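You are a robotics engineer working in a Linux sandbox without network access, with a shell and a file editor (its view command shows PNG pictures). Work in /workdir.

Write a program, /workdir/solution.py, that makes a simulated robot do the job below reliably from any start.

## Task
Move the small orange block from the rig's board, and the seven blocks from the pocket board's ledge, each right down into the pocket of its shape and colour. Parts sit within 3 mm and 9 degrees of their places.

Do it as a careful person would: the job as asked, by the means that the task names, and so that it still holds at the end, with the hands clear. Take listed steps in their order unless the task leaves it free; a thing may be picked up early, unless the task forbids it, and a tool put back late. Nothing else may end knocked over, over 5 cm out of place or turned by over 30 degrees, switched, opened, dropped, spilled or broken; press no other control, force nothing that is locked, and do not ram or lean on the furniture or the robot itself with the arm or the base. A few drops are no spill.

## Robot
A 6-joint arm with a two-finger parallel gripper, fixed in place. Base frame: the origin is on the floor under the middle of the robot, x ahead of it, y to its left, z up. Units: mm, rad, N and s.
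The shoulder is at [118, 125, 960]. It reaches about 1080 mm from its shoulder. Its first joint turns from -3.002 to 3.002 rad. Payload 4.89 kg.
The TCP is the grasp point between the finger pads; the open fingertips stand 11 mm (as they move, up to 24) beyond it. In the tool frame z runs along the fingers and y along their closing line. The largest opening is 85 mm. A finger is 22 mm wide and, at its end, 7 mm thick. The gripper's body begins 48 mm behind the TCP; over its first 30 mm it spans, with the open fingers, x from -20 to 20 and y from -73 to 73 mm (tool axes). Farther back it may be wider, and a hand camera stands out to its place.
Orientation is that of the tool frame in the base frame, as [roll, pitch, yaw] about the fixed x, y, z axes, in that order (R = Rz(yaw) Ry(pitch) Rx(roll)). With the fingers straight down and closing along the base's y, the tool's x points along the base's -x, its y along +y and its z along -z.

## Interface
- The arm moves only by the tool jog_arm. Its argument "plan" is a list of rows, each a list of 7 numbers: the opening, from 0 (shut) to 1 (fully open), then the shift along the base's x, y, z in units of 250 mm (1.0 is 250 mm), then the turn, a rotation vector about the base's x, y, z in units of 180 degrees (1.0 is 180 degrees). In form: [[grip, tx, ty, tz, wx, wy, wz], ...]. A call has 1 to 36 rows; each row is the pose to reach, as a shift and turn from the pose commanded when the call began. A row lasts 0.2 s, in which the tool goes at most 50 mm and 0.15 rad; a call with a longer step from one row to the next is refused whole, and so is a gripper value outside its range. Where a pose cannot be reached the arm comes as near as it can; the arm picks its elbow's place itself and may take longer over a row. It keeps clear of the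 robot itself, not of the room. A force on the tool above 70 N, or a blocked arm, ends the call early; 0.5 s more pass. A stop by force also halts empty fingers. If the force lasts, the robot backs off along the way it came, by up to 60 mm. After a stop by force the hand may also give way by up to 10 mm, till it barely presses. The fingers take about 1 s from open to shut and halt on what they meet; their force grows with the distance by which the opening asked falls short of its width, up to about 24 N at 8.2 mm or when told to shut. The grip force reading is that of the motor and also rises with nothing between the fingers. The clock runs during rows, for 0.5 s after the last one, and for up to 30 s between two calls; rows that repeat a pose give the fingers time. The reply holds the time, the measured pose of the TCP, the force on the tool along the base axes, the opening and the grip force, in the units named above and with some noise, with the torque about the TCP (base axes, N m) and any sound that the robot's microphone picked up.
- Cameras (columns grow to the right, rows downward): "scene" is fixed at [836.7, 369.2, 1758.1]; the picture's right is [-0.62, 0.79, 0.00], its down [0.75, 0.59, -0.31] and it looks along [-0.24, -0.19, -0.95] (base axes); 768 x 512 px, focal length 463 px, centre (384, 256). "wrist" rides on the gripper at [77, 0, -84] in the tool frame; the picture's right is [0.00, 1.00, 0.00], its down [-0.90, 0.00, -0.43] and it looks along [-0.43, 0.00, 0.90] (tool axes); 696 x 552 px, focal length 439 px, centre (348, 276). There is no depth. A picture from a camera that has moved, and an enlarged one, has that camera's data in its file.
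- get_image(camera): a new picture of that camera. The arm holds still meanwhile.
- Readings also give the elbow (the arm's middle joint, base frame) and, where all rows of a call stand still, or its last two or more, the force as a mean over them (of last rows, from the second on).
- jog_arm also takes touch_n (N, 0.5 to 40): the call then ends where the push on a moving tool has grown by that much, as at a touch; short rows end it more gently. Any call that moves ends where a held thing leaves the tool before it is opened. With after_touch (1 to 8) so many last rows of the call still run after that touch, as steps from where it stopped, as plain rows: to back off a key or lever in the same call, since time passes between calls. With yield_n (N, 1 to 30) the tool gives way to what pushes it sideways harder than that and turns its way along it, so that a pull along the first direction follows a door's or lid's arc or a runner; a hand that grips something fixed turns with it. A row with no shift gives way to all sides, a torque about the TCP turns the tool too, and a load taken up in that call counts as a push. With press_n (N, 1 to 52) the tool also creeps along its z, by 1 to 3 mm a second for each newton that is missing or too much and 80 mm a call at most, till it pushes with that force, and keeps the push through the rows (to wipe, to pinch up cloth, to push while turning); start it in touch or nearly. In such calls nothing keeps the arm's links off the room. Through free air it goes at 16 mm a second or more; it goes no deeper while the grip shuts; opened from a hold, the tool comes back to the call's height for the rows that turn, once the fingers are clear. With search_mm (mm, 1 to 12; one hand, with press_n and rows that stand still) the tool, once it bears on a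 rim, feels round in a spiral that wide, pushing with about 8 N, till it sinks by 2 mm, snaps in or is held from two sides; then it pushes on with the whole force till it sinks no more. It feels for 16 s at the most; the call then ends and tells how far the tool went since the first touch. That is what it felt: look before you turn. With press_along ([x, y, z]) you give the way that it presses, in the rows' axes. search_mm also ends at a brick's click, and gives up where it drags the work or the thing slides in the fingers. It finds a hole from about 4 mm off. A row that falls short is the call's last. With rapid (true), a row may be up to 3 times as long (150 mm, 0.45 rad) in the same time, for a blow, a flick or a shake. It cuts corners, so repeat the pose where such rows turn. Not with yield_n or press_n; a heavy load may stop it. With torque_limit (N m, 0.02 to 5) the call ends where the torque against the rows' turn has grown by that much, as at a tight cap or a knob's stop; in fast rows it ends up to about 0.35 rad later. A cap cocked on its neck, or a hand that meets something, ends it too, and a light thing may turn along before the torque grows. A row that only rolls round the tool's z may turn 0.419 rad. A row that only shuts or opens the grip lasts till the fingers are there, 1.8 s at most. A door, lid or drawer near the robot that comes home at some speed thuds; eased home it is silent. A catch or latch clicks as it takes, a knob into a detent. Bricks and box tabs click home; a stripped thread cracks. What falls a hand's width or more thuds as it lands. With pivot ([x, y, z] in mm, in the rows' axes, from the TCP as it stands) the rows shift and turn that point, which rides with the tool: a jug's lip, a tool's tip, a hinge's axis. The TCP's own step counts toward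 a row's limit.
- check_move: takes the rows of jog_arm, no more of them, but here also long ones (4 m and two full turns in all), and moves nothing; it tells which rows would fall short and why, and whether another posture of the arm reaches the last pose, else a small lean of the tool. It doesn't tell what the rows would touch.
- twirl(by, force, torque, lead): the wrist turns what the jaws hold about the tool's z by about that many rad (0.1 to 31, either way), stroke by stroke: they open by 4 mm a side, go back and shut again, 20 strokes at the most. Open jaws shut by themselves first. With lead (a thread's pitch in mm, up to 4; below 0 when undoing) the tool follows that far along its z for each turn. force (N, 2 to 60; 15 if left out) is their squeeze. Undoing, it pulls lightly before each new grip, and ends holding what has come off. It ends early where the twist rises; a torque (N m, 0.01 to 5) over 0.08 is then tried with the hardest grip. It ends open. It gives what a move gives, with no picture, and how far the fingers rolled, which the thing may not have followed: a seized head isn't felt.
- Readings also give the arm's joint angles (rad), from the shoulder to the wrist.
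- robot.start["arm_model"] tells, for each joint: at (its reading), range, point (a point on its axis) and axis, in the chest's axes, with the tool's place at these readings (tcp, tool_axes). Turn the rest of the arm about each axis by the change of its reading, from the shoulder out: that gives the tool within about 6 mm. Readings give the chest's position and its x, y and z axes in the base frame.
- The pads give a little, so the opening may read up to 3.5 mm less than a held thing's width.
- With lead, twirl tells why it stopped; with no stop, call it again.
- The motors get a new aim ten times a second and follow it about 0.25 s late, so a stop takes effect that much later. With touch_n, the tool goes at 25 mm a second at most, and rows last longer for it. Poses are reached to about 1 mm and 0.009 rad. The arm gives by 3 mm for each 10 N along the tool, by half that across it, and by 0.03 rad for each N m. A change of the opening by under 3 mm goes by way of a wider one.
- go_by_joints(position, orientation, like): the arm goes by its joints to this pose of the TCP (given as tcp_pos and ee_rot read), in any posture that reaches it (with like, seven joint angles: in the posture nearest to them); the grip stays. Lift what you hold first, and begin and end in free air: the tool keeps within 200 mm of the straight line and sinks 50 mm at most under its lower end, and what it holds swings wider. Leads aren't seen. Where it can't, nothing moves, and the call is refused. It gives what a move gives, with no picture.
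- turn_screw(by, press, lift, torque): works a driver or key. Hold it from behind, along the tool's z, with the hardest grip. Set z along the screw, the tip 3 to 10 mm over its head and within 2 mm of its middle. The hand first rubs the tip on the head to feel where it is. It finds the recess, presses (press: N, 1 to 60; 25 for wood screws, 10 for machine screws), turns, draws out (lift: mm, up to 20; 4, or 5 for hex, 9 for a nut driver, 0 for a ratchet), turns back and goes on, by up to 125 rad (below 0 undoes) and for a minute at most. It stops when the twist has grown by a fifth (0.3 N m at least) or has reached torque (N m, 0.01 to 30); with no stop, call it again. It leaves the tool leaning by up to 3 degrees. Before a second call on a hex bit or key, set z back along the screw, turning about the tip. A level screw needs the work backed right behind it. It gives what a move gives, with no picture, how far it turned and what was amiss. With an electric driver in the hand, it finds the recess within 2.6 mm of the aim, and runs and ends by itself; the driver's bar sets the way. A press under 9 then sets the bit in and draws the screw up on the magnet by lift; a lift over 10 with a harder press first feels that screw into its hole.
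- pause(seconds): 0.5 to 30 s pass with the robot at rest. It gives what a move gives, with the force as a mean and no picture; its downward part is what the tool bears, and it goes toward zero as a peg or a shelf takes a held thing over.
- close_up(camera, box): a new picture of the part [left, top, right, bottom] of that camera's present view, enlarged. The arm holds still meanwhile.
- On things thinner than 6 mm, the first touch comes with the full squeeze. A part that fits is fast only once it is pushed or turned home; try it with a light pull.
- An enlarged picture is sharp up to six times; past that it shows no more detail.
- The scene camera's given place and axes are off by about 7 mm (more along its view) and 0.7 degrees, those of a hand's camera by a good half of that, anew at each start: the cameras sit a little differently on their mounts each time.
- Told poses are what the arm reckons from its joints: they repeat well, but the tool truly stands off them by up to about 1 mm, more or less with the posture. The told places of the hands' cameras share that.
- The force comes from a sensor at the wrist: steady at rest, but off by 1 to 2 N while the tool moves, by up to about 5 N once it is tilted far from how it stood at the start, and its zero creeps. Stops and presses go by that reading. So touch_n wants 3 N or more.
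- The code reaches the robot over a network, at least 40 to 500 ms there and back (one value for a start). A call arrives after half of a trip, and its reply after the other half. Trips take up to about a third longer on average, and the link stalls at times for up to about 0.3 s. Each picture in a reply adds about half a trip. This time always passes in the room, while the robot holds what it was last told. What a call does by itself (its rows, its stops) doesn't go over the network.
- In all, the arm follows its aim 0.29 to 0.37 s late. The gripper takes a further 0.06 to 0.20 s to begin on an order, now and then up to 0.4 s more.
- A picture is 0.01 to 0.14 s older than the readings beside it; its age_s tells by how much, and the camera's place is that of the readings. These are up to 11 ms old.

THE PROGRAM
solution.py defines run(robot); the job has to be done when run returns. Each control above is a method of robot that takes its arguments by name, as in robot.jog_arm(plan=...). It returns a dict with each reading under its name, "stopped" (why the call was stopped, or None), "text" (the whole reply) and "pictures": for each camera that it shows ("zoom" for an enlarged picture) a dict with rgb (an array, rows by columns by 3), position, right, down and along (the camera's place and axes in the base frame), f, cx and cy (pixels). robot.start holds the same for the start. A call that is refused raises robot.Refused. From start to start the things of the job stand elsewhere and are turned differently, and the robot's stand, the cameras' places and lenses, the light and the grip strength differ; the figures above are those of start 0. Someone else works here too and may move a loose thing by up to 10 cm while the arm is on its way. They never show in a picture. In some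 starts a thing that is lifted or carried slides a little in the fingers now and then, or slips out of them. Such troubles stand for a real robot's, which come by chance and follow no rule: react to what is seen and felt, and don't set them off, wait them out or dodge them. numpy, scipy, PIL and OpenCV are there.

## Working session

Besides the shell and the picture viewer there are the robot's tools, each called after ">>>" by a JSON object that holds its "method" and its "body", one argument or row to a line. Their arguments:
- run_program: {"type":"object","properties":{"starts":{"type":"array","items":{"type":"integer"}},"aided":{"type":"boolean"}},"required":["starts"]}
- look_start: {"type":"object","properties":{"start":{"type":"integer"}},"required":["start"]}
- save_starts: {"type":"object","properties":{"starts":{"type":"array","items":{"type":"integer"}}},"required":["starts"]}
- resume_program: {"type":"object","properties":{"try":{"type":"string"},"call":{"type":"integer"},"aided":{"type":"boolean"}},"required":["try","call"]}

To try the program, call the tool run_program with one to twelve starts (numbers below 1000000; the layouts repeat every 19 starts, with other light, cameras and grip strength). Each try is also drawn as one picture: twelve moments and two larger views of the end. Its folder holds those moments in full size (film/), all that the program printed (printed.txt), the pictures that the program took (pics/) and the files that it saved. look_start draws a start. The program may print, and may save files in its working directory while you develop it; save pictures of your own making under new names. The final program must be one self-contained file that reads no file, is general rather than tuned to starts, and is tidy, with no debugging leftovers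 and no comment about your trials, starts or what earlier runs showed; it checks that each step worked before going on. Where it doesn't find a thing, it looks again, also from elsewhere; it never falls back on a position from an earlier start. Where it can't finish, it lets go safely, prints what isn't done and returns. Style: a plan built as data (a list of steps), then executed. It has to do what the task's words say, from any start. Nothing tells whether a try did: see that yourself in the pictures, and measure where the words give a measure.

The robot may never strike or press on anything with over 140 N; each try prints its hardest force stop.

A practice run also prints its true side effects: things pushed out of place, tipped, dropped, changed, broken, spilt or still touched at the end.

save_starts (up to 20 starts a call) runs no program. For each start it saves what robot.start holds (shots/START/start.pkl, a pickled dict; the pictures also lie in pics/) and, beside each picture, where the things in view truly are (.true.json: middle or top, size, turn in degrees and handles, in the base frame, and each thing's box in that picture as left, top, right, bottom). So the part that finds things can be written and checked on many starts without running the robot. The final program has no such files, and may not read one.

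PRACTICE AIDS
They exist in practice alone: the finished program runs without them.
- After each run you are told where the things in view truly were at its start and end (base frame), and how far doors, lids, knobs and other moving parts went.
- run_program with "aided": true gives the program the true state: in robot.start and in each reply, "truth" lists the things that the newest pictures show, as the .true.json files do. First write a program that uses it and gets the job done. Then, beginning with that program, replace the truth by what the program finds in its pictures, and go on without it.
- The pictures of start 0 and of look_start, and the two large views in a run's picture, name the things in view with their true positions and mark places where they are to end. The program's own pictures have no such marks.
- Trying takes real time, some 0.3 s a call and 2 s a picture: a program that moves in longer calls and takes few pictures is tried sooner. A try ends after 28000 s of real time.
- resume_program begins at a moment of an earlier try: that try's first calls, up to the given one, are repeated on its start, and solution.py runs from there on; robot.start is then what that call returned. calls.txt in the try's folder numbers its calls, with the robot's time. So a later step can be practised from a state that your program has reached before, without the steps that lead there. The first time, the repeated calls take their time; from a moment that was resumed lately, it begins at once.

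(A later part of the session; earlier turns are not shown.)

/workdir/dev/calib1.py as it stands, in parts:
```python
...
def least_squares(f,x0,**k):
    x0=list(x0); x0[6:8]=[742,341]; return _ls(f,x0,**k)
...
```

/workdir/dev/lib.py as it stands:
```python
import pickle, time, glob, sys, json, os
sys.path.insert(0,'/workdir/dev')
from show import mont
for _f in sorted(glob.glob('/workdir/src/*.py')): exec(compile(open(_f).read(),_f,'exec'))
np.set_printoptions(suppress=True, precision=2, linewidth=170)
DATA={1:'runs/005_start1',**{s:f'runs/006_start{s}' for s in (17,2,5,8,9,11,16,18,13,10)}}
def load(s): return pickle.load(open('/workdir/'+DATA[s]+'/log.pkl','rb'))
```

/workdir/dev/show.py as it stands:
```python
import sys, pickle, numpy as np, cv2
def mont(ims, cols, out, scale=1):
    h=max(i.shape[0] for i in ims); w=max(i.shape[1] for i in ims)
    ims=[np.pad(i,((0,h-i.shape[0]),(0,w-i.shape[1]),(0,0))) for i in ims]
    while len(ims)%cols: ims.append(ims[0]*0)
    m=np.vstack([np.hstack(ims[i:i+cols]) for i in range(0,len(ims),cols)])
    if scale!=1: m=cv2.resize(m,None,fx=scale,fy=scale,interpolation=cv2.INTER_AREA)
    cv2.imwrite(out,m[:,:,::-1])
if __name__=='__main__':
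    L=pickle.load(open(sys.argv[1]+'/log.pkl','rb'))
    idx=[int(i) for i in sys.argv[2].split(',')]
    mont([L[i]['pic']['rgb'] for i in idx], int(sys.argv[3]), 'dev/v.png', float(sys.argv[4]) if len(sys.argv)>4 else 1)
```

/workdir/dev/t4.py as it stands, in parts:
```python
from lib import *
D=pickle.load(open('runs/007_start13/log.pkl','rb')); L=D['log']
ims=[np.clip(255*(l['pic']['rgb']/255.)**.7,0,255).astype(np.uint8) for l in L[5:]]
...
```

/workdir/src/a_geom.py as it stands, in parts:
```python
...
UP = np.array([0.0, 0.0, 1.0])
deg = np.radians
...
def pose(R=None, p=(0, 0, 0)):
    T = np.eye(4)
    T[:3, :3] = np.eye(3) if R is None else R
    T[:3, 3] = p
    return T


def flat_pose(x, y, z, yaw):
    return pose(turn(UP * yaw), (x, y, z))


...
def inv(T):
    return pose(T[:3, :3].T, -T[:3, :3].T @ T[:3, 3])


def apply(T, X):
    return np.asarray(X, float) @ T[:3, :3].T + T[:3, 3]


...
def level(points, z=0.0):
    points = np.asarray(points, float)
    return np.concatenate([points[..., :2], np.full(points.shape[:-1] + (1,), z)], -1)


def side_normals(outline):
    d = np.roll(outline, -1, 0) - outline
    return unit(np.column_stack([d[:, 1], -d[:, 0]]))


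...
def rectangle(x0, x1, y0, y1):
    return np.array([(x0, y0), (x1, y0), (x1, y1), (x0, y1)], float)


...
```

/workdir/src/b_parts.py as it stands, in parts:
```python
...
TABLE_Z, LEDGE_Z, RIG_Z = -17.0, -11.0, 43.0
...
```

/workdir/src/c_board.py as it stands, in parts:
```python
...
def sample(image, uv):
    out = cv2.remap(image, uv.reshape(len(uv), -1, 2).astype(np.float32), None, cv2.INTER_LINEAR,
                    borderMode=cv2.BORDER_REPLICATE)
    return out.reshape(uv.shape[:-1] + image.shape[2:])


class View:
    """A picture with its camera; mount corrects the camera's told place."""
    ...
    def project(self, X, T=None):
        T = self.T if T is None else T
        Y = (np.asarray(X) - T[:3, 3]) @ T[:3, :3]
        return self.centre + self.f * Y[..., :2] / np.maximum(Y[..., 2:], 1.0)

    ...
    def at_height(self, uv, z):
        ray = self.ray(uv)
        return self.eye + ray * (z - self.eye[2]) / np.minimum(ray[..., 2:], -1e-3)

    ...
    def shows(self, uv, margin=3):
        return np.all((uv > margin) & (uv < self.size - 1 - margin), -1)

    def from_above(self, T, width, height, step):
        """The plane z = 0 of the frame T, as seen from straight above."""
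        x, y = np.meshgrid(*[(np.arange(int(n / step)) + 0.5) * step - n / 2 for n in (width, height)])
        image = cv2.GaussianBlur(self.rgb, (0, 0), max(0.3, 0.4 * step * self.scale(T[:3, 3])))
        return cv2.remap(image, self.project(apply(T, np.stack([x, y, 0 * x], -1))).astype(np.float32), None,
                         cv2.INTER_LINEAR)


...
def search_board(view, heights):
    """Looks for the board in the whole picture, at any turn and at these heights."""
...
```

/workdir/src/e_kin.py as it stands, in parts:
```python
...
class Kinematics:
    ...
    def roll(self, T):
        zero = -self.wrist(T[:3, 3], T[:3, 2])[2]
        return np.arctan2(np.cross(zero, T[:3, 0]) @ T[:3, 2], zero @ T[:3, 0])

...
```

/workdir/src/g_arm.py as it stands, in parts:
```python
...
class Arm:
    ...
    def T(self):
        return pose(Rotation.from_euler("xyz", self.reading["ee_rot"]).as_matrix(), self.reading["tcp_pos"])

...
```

View /workdir/dev/v.png

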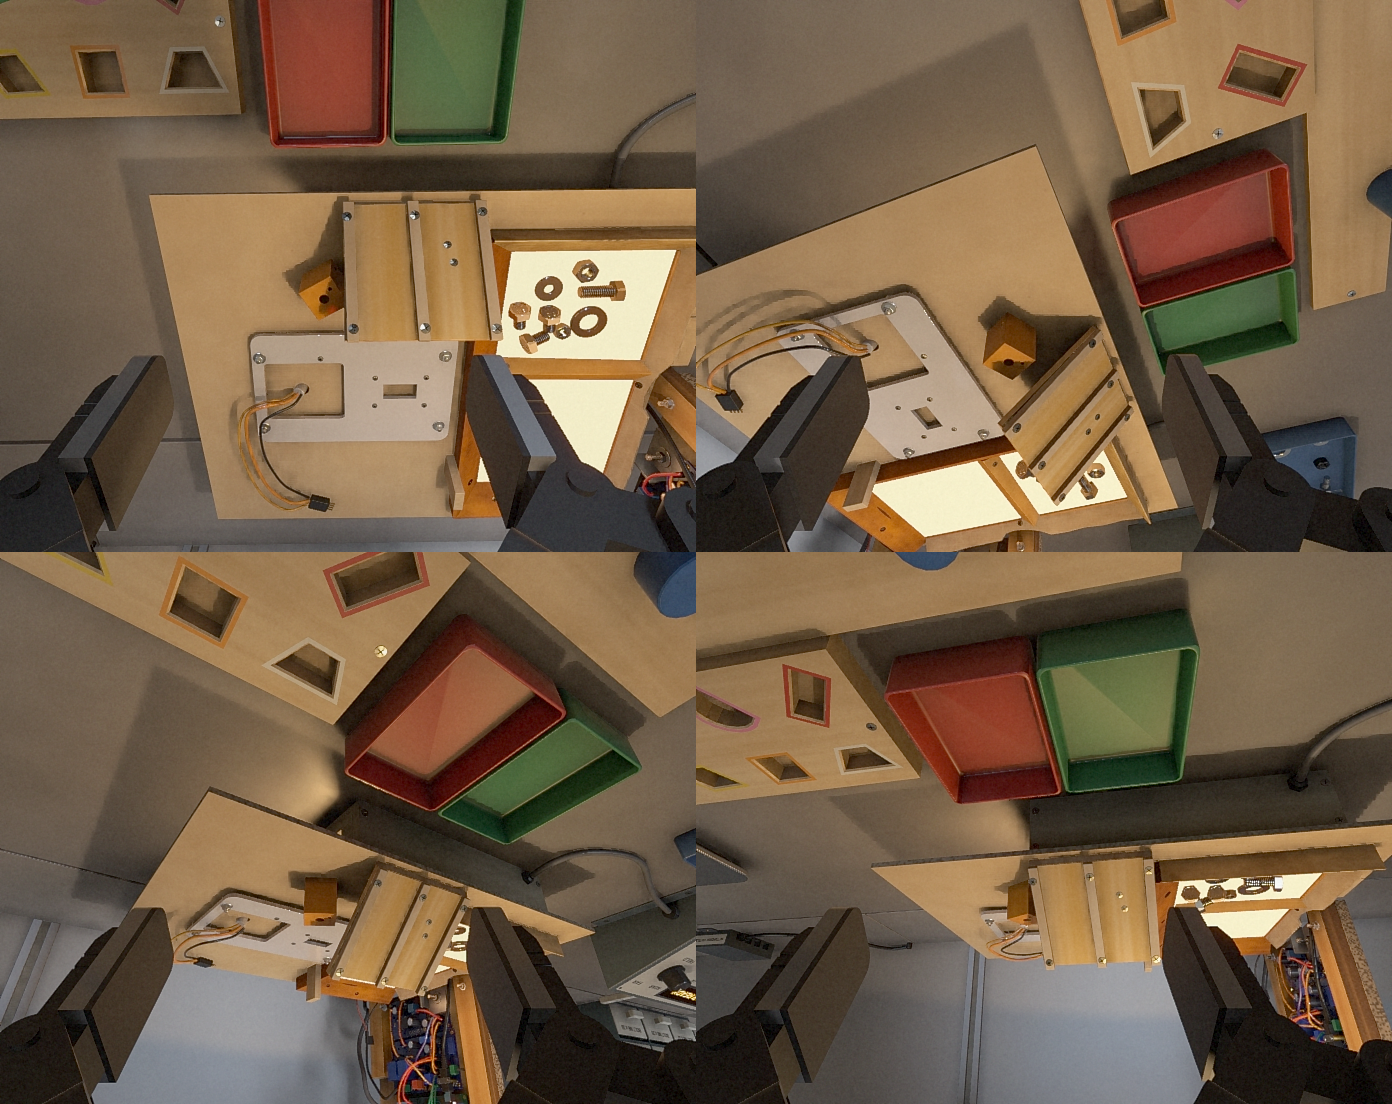

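View /workdir/dev/v2.png

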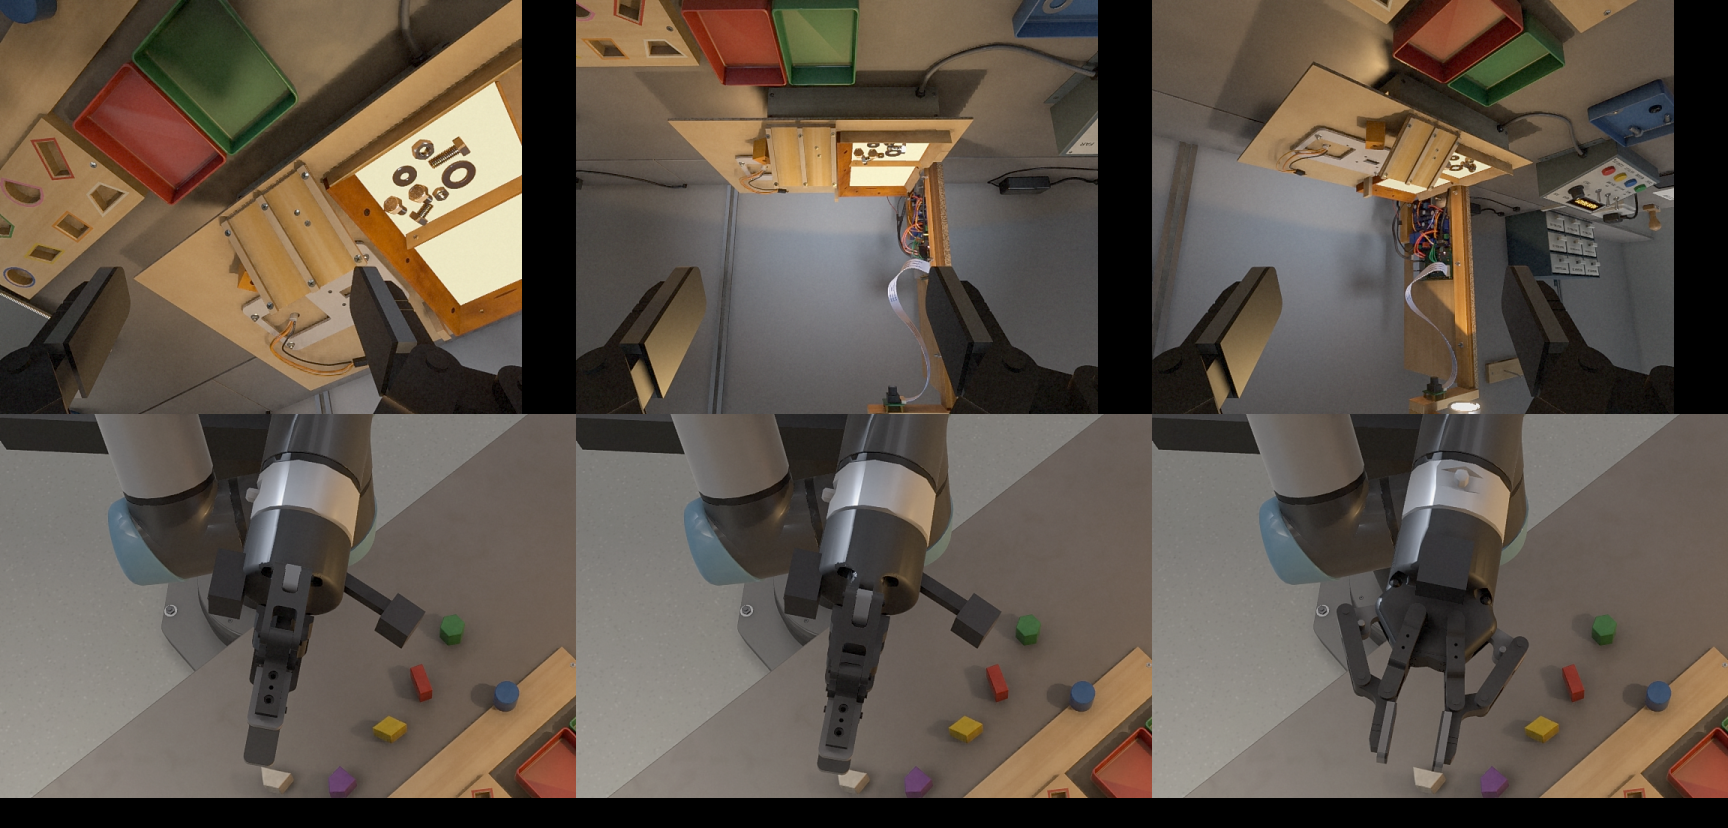

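```bash
cd /workdir; cat > dev/t5.py <<'E'
from lib import *
D=pickle.load(open('runs/007_start13/log.pkl','rb')); L=D['log']; B=D['board']
V=[View(l['pic'],D['mount']) for l in L[5:12]]
def tri(obs):
    f=lambda X: np.concatenate([V[i].project(apply(B,X))-uv for i,uv in obs.items()])
    r=least_squares(f,[-150,100,50]); return r.x, np.abs(r.fun).max().round(1)
for n,o in dict(A={0:(347,216),1:(397,343),2:(378,322),3:(337,319)},B={0:(354,329),1:(320,428),2:(339,423),3:(347,410)},C={0:(483,211),1:(432,408),2:(460,350),3:(452,311)},D={0:(497,328),1:(366,494),2:(422,444),3:(458,406)},
  rig={0:(150,195),1:(339,146),2:(210,240),3:(175,314)},ps1={0:(259,358),1:(208,303)},ps2={0:(445,356),1:(287,434)},ps3={0:(267,430),1:(102,338)},grom={0:(301,391),1:(175,348)},
  trayR={0:(272,146),1:(414,203),2:(346,220),3:(260,249)}, trayG={0:(507,141),2:(507,291),3:(486,230)}, tab={0:(455,455),1:(183,462)},
  cam={5:((893-576)/.75,398/.75),6:((1435-1152)/.75,387/.75)}).items(): print(n,*tri(o))
print('rig back-left',apply(inv(B),V[0].at_height((216,519),820)))
print('rig front-right',apply(inv(B),V[5].at_height(((972-576)/.75,119/.75),820)))
for uv in [(249,331),(466,331),(254,441),(448,440)]: print('plate',apply(inv(B),V[0].at_height(uv,824)))
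print('ledge', [apply(inv(B),V[1].at_height(uv,766)) for uv in [(618,309),(612,120)]])
ims=[]
for l,ax in zip(L[12:],(0,0,1)):
    v=View(l['pic']); T=l['T']
    F=T@pose(np.array([[0,1,0],[0,0,1],[1,0,0.]]) if ax==0 else np.array([[0,0,-1],[0,1,0],[1,0,0.]]),(0,0,-80))
    im=np.clip(255*(v.from_above(F,260,240,1/2.4)/255.)**.6,0,255).astype(np.uint8)
    for z in range(-200,50,20):
        x=int((z+80+130)*2.4); cv2.line(im,(x,0),(x,575),(255,255,0) if z%100==0 else (0,200,200),1); cv2.putText(im,str(z),(x+1,10),0,.35,(255,255,255))
    for y in range(-100,120,20):
        x=int((y+120)*2.4); cv2.line(im,(0,x),(624,x),(255,255,0) if y==0 else (0,200,200),1); cv2.putText(im,str(y),(0,x-1),0,.35,(255,255,255))
    ims.append(im); print(apply(inv(T),v.eye), l['width'])
mont(ims[1:],2,'dev/v.png')
E
python3 dev/t5.py
```

```text
A [-180.57  103.56   53.84] 4.9
B [-180.69  150.43  104.47] 4.3
C [-257.44  102.86   52.32] 3.0
D [-256.13  151.69  104.65] 5.6
rig [-62.46  93.12  43.08] 1.1
ps1 [-117.69  199.1    52.65] 7.3
ps2 [-244.5   206.65   52.37] 0.3
ps3 [-116.54  269.18   52.94] 0.9
grom [-143.44  237.46   47.87] 0.8
trayR [-130.12   70.81    7.67] 12.4
trayG [-281.87   70.92   11.77] 2.4
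tab [-263.21  312.74   39.97] 0.3
cam [-334.02  234.83  374.56] 1.0
rig back-left [-59.31 381.69  43.21]
rig front-right [-419.95   95.54   43.21]
plate [-111.37  186.72   47.21]
plate [-258.52  189.82   47.21]
plate [-103.79  286.74   47.21]
plate [-254.13  289.08   47.21]
ledge [array([-275.26,  -52.82,  -10.79]), array([-122.31,  -53.11,  -10.79])]
[  1.23 584.35 180.37] 85.3
[  1.25 584.25 180.37] 29.5
[-583.55    5.93  181.24] 29.5
```

View /workdir/dev/v.png

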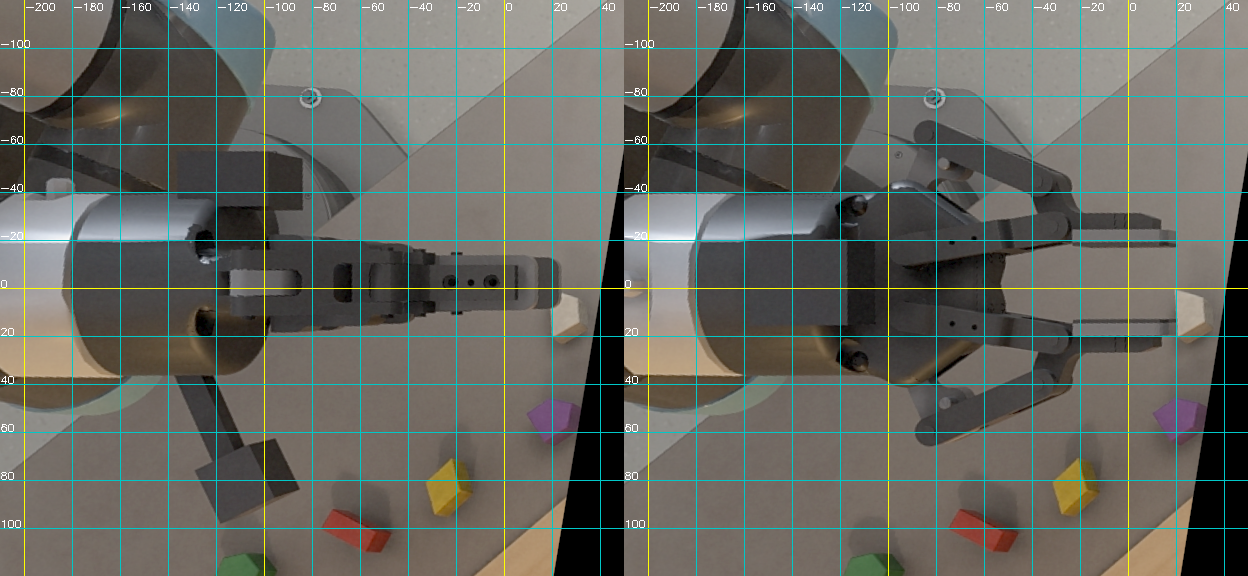

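```bash
cd /workdir
cat > src/f_world.py <<'E'


# ---------------------------------------------------------------- what stands on the bench

class Solid:
    """A convex prism: an outline in the xy plane of the frame T, between two heights."""

    def __init__(self, name, T, outline, low, high):
        outline = np.array(outline, float)
        self.name = name
        self.corners = apply(T, np.vstack([level(outline, low), level(outline, high)]))
        self.normals = np.vstack([level(side_normals(outline)), UP, -UP]) @ T[:3, :3].T
        self.offsets = (self.corners @ self.normals.T).max(0)
        self.low, self.high = self.corners.min(0), self.corners.max(0)

    def gaps(self, points):
        """Never more than the points' true distances; negative inside."""
        return (points @ self.normals.T - self.offsets).max(-1)


def bench(board):
    """The pocket board and the fittings round it."""
    def box(name, x0, x1, y0, y1, low, high):
        return Solid(name, board, rectangle(x0, x1, y0, y1), low, high)

    def tray(x0, x1, y0, y1):
        walls = [(x0, x0 + 3, y0, y1), (x1 - 3, x1, y0, y1), (x0, x1, y0, y0 + 3), (x0, x1, y1 - 3, y1)]
        return [box("tray", x0, x1, y0, y1, TABLE_Z - 5, TABLE_Z + 2)] + [box("wall", *w, TABLE_Z, 11) for w in walls]

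    sideways = board @ pose(np.array([[0, 0, 1], [1, 0, 0], [0, 1, 0.0]]))
    return [
        box("table", -900, 900, -305, 500, TABLE_Z - 40, TABLE_Z),
        box("ledge", -276, 108, -104, -52, TABLE_Z, LEDGE_Z),
        box("board", -112, 112, -52, 52, TABLE_Z, 0),
        *tray(-204, -130, -36, 73), *tray(-281, -207, -36, 73),
        box("scale", 125, 292, -32, 190, TABLE_Z, 3),
        box("goods", -560, -410, -110, 10, TABLE_Z, 8),
        box("console", -800, -540, 30, 230, TABLE_Z, 75),
        box("gauges", 350, 640, -50, 10, TABLE_Z, 25),
        box("rig", -420, -61, 94, 382, RIG_Z - 5, RIG_Z),
        box("plinth", -395, -175, 100, 370, TABLE_Z, RIG_Z),
        box("plate", -252, -109, 190, 280, RIG_Z, 55),
        box("loom", -160, -85, 225, 370, RIG_Z, 75),
        box("light box", -420, -255, 110, 380, RIG_Z, 70),
        Solid("chute", sideways, [(97, 43), (104, 43), (160, 100), (153, 109), (95, 47)], -261, -177),
        box("mast", -520, -400, 150, 380, RIG_Z, 470),
        box("boom", -460, -300, 150, 340, 345, 470),
    ]
E
cat > dev/t6.py <<'E'
from lib import *
def draw(v,solids,k=1):
    im=np.clip(255*(v.rgb/255.)**.7,0,255).astype(np.uint8)
    im=cv2.resize(im,None,fx=k,fy=k,interpolation=cv2.INTER_CUBIC)
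    for s in solids:
        n=len(s.corners)//2
        for i in range(n):
            for a,b in ((i,(i+1)%n),(n+i,n+(i+1)%n),(i,n+i)):
                P=np.linspace(s.corners[a],s.corners[b],30); ok=(P-v.eye)@v.T[:3,2]>20
                uv=(v.project(P[ok])+.5)*k-.5
                if len(uv)>1: cv2.polylines(im,[np.round(np.clip(uv,-5000,5000)*8).astype(np.int32)],False,(0,255,255) if a>=n else (0,120,255),1,cv2.LINE_AA,shift=3)
    return im
if __name__=='__main__':
    D=pickle.load(open('runs/007_start13/log.pkl','rb')); L=D['log']; B=D['board']
    S=[s for s in bench(B) if s.name not in('tray',)]
    ims=[draw(View(L[i]['pic'],D['mount']),S) for i in (5,6,7)]
    D=load(9); ims.append(draw(View(D['log'][7]['pic'],D['mount']),bench(D['board'])))
    D=load(16); ims.append(draw(View(D['log'][6]['pic'],D['mount']),bench(D['board'])))
    d=pickle.load(open('shots/10/start.pkl','rb')); v=View(d['pictures']['scene']); ims.append(draw(v,bench(search_board(v,[777])[1]@flat_pose(0,0,0,deg(1)))))
    mont(ims,3,'dev/v.png',.85)
E
python3 dev/t6.py
```

```text
(no output)
```

View /workdir/dev/v.png

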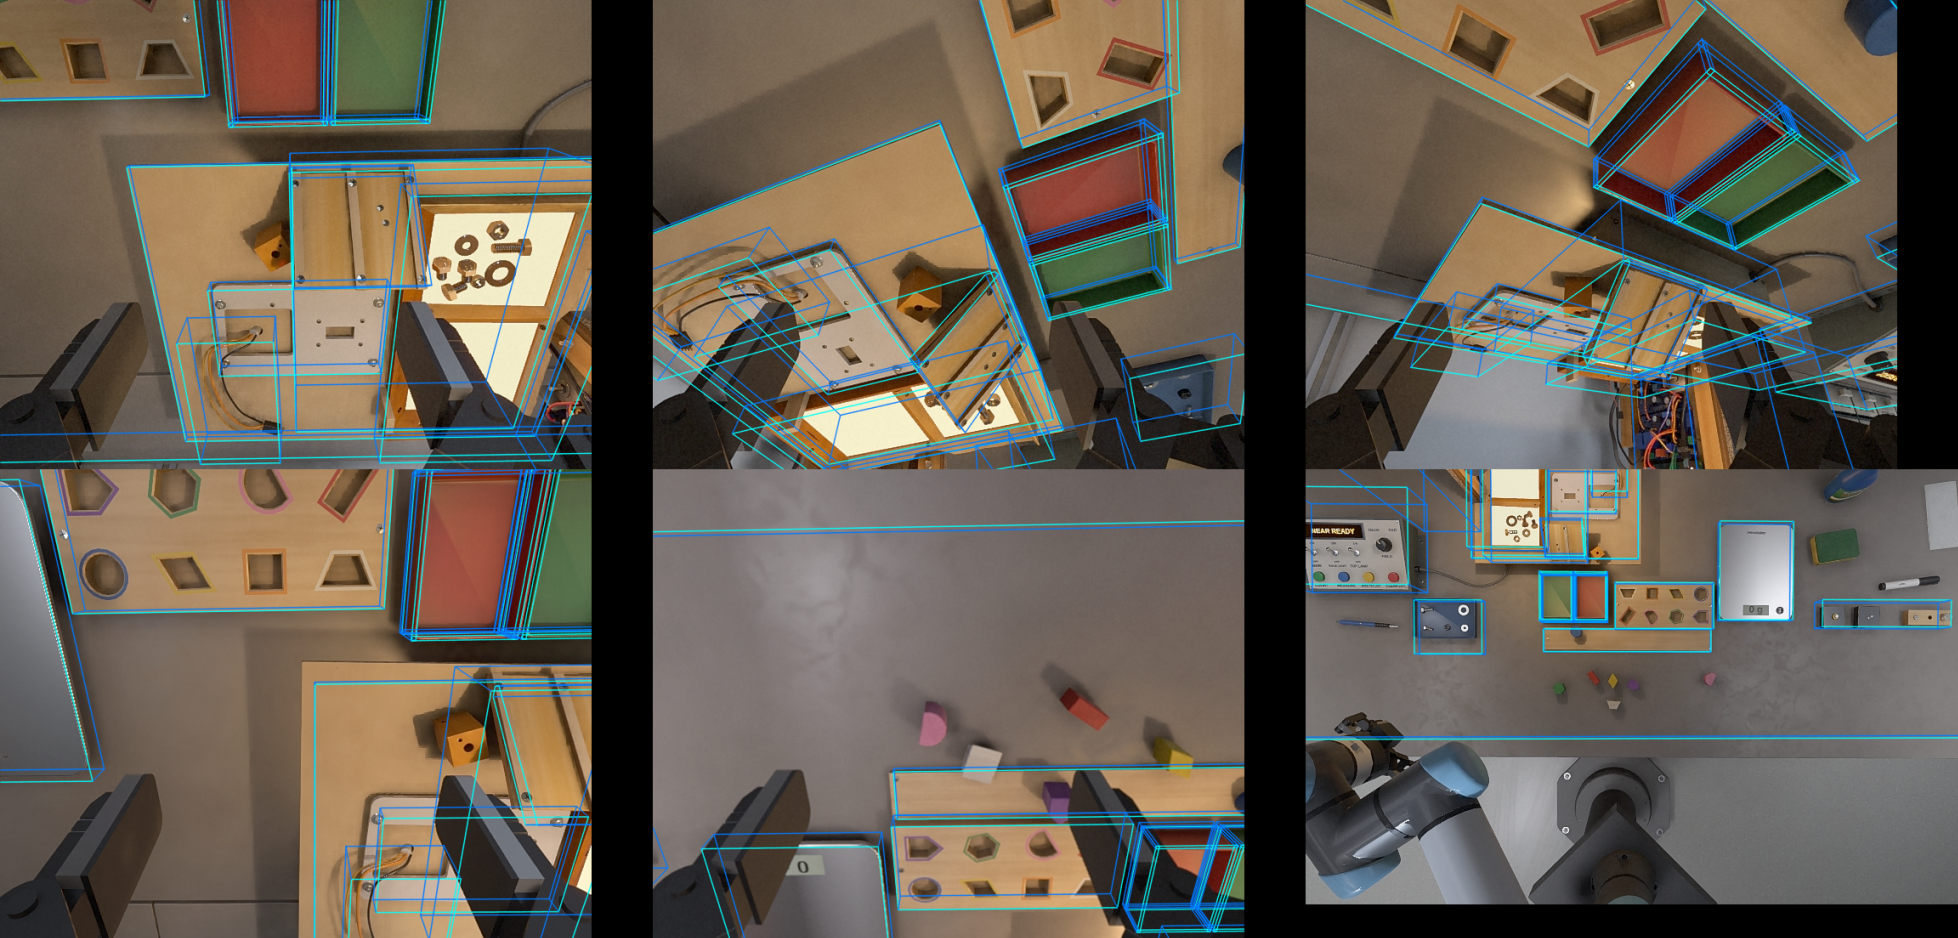

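```bash
cd /workdir; cat > dev/t7.py <<'E'
from lib import *
im=np.full((900,1500,3),255,np.uint8)
cols=dict(orange=(255,128,0),green=(0,170,0),blue=(0,60,255),red=(255,0,0),yellow=(220,210,0),purple=(140,0,200),white=(0,220,220),pink=(255,120,200),table=(90,90,90),wood=(140,90,40))
def opp(l): return np.stack([l[...,0]-l[...,1],l[...,1]-l[...,2],l.mean(-1)],-1)
def put(P,c):
    for p in P:
        cv2.circle(im,(int(250+p[0]*330),int(620-p[1]*330)),1,c,-1)
        cv2.circle(im,(int(1100+p[1]*220),int(450-p[2]*220)),1,c,-1)
rng=np.random.default_rng(0)
for s in DATA:
    D=load(s); B=D['board']; L=D['log']
    v=View(L[1]['pic'],D['mount'])
    wood=np.median(sample(v.log,v.project(apply(B,level(rng.uniform((-100,-5),(100,5),(200,2)))))),0)
    v=View(L[6]['pic'],D['mount']); tb=np.median(v.log[:250].reshape(-1,3),0)
    print(s,'wood',np.exp(wood)-10,opp(wood),'table',opp(tb),opp(tb-wood))
    ref=opp(wood)
    for l in L[5:]:
        v=View(l['pic'],D['mount']); lg=cv2.GaussianBlur(v.log,(0,0),1.5)
        if l['tag'] in cols:
            t=[t for t in D['truth'] if l['tag'] in t['name'] and 'block' in t['name']][0]
            P=t['centre']+rng.uniform(-5,5,(60,3))*(1,1,2)
            put(opp(sample(lg,v.project(P)))-ref,cols[l['tag']])
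            P=apply(B,level(rng.uniform((-270,-100),(100,-56),(600,2)),-11)); uv=v.project(P); ok=v.shows(uv)&(np.linalg.norm(P-t['centre'],axis=1)>38)
            if ok.any(): put(opp(sample(lg,uv[ok][:15]))-ref,cols['wood'])
            if l['tag']=='orange':
                P=apply(B,level(rng.uniform((-170,100),(-70,180),(100,2)),43)); uv=v.project(P); ok=v.shows(uv)&(np.linalg.norm(P-t['centre'],axis=1)>35)
                if ok.any(): put(opp(sample(lg,uv[ok][:30]))-ref,(190,150,100))
            P=apply(B,level(rng.uniform((-330,-300),(220,-115),(900,2)),-17)); uv=v.project(P); ok=v.shows(uv)&(np.linalg.norm(P-t['centre'],axis=1)>38)
            if ok.any(): put(opp(sample(lg,uv[ok][:10]))-ref,cols['table'])
for k in np.arange(-2,2.1,.5):
    cv2.putText(im,f'{k}',(int(250+k*330),895),0,.4,(0,0,0)) if -.8<k<1.6 else 0; cv2.putText(im,f'{k}',(0,int(620-k*330)),0,.4,(0,0,0))
    cv2.putText(im,f'{k}',(int(1100+k*220),895),0,.4,(0,0,0)) if k>-1.6 else 0; cv2.putText(im,f'{k}',(1470,int(450-k*220)),0,.4,(0,0,0))
im=np.roll(im,0,0)
cv2.imwrite('dev/v.png',im[:,:,::-1])
E
sed -i 's/int(620-p\[1\]\*330)/int(380-p[1]*330)/; s/int(620-k\*330)/int(380-k*330)/; s/250+p\[0\]/330+p[0]/; s/250+k\*330/330+k*330/' dev/t7.py; python3 dev/t7.py
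```

```text
1 wood [125.37  95.04  60.12] [0.25 0.4  4.6 ] table [0.01 0.01 4.23] [-0.24 -0.39 -0.37]
17 wood [130.    95.59  59.12] [0.28 0.42 4.61] table [0.04 0.   4.28] [-0.24 -0.42 -0.34]
2 wood [138.97  99.64  58.24] [0.31 0.47 4.64] table [0.06 0.05 4.32] [-0.24 -0.42 -0.32]
5 wood [151.93 106.88  65.48] [0.33 0.44 4.72] table [0.05 0.03 4.3 ] [-0.27 -0.41 -0.43]
8 wood [172.09 128.61  79.28] [0.27 0.44 4.88] table [0.05 0.04 4.59] [-0.22 -0.4  -0.29]
9 wood [122.73  86.88  55.  ] [0.31 0.4  4.55] table [ 0.05 -0.01  4.44] [-0.27 -0.41 -0.11]
11 wood [179.49 132.    81.22] [0.29 0.44 4.9 ] table [0.05 0.   4.68] [-0.24 -0.44 -0.23]
16 wood [161.4  114.09  72.93] [0.32 0.4  4.79] table [0.1  0.03 4.5 ] [-0.23 -0.37 -0.3 ]
18 wood [144.26 100.31  59.29] [0.34 0.46 4.66] table [0.07 0.05 4.43] [-0.27 -0.42 -0.23]
13 wood [121.44  88.7   53.19] [0.29 0.45 4.54] table [0.06 0.08 4.39] [-0.23 -0.37 -0.15]
10 wood [148.96 109.01  64.97] [0.29 0.46 4.72] table [0.08 0.07 4.32] [-0.21 -0.39 -0.4 ]
```

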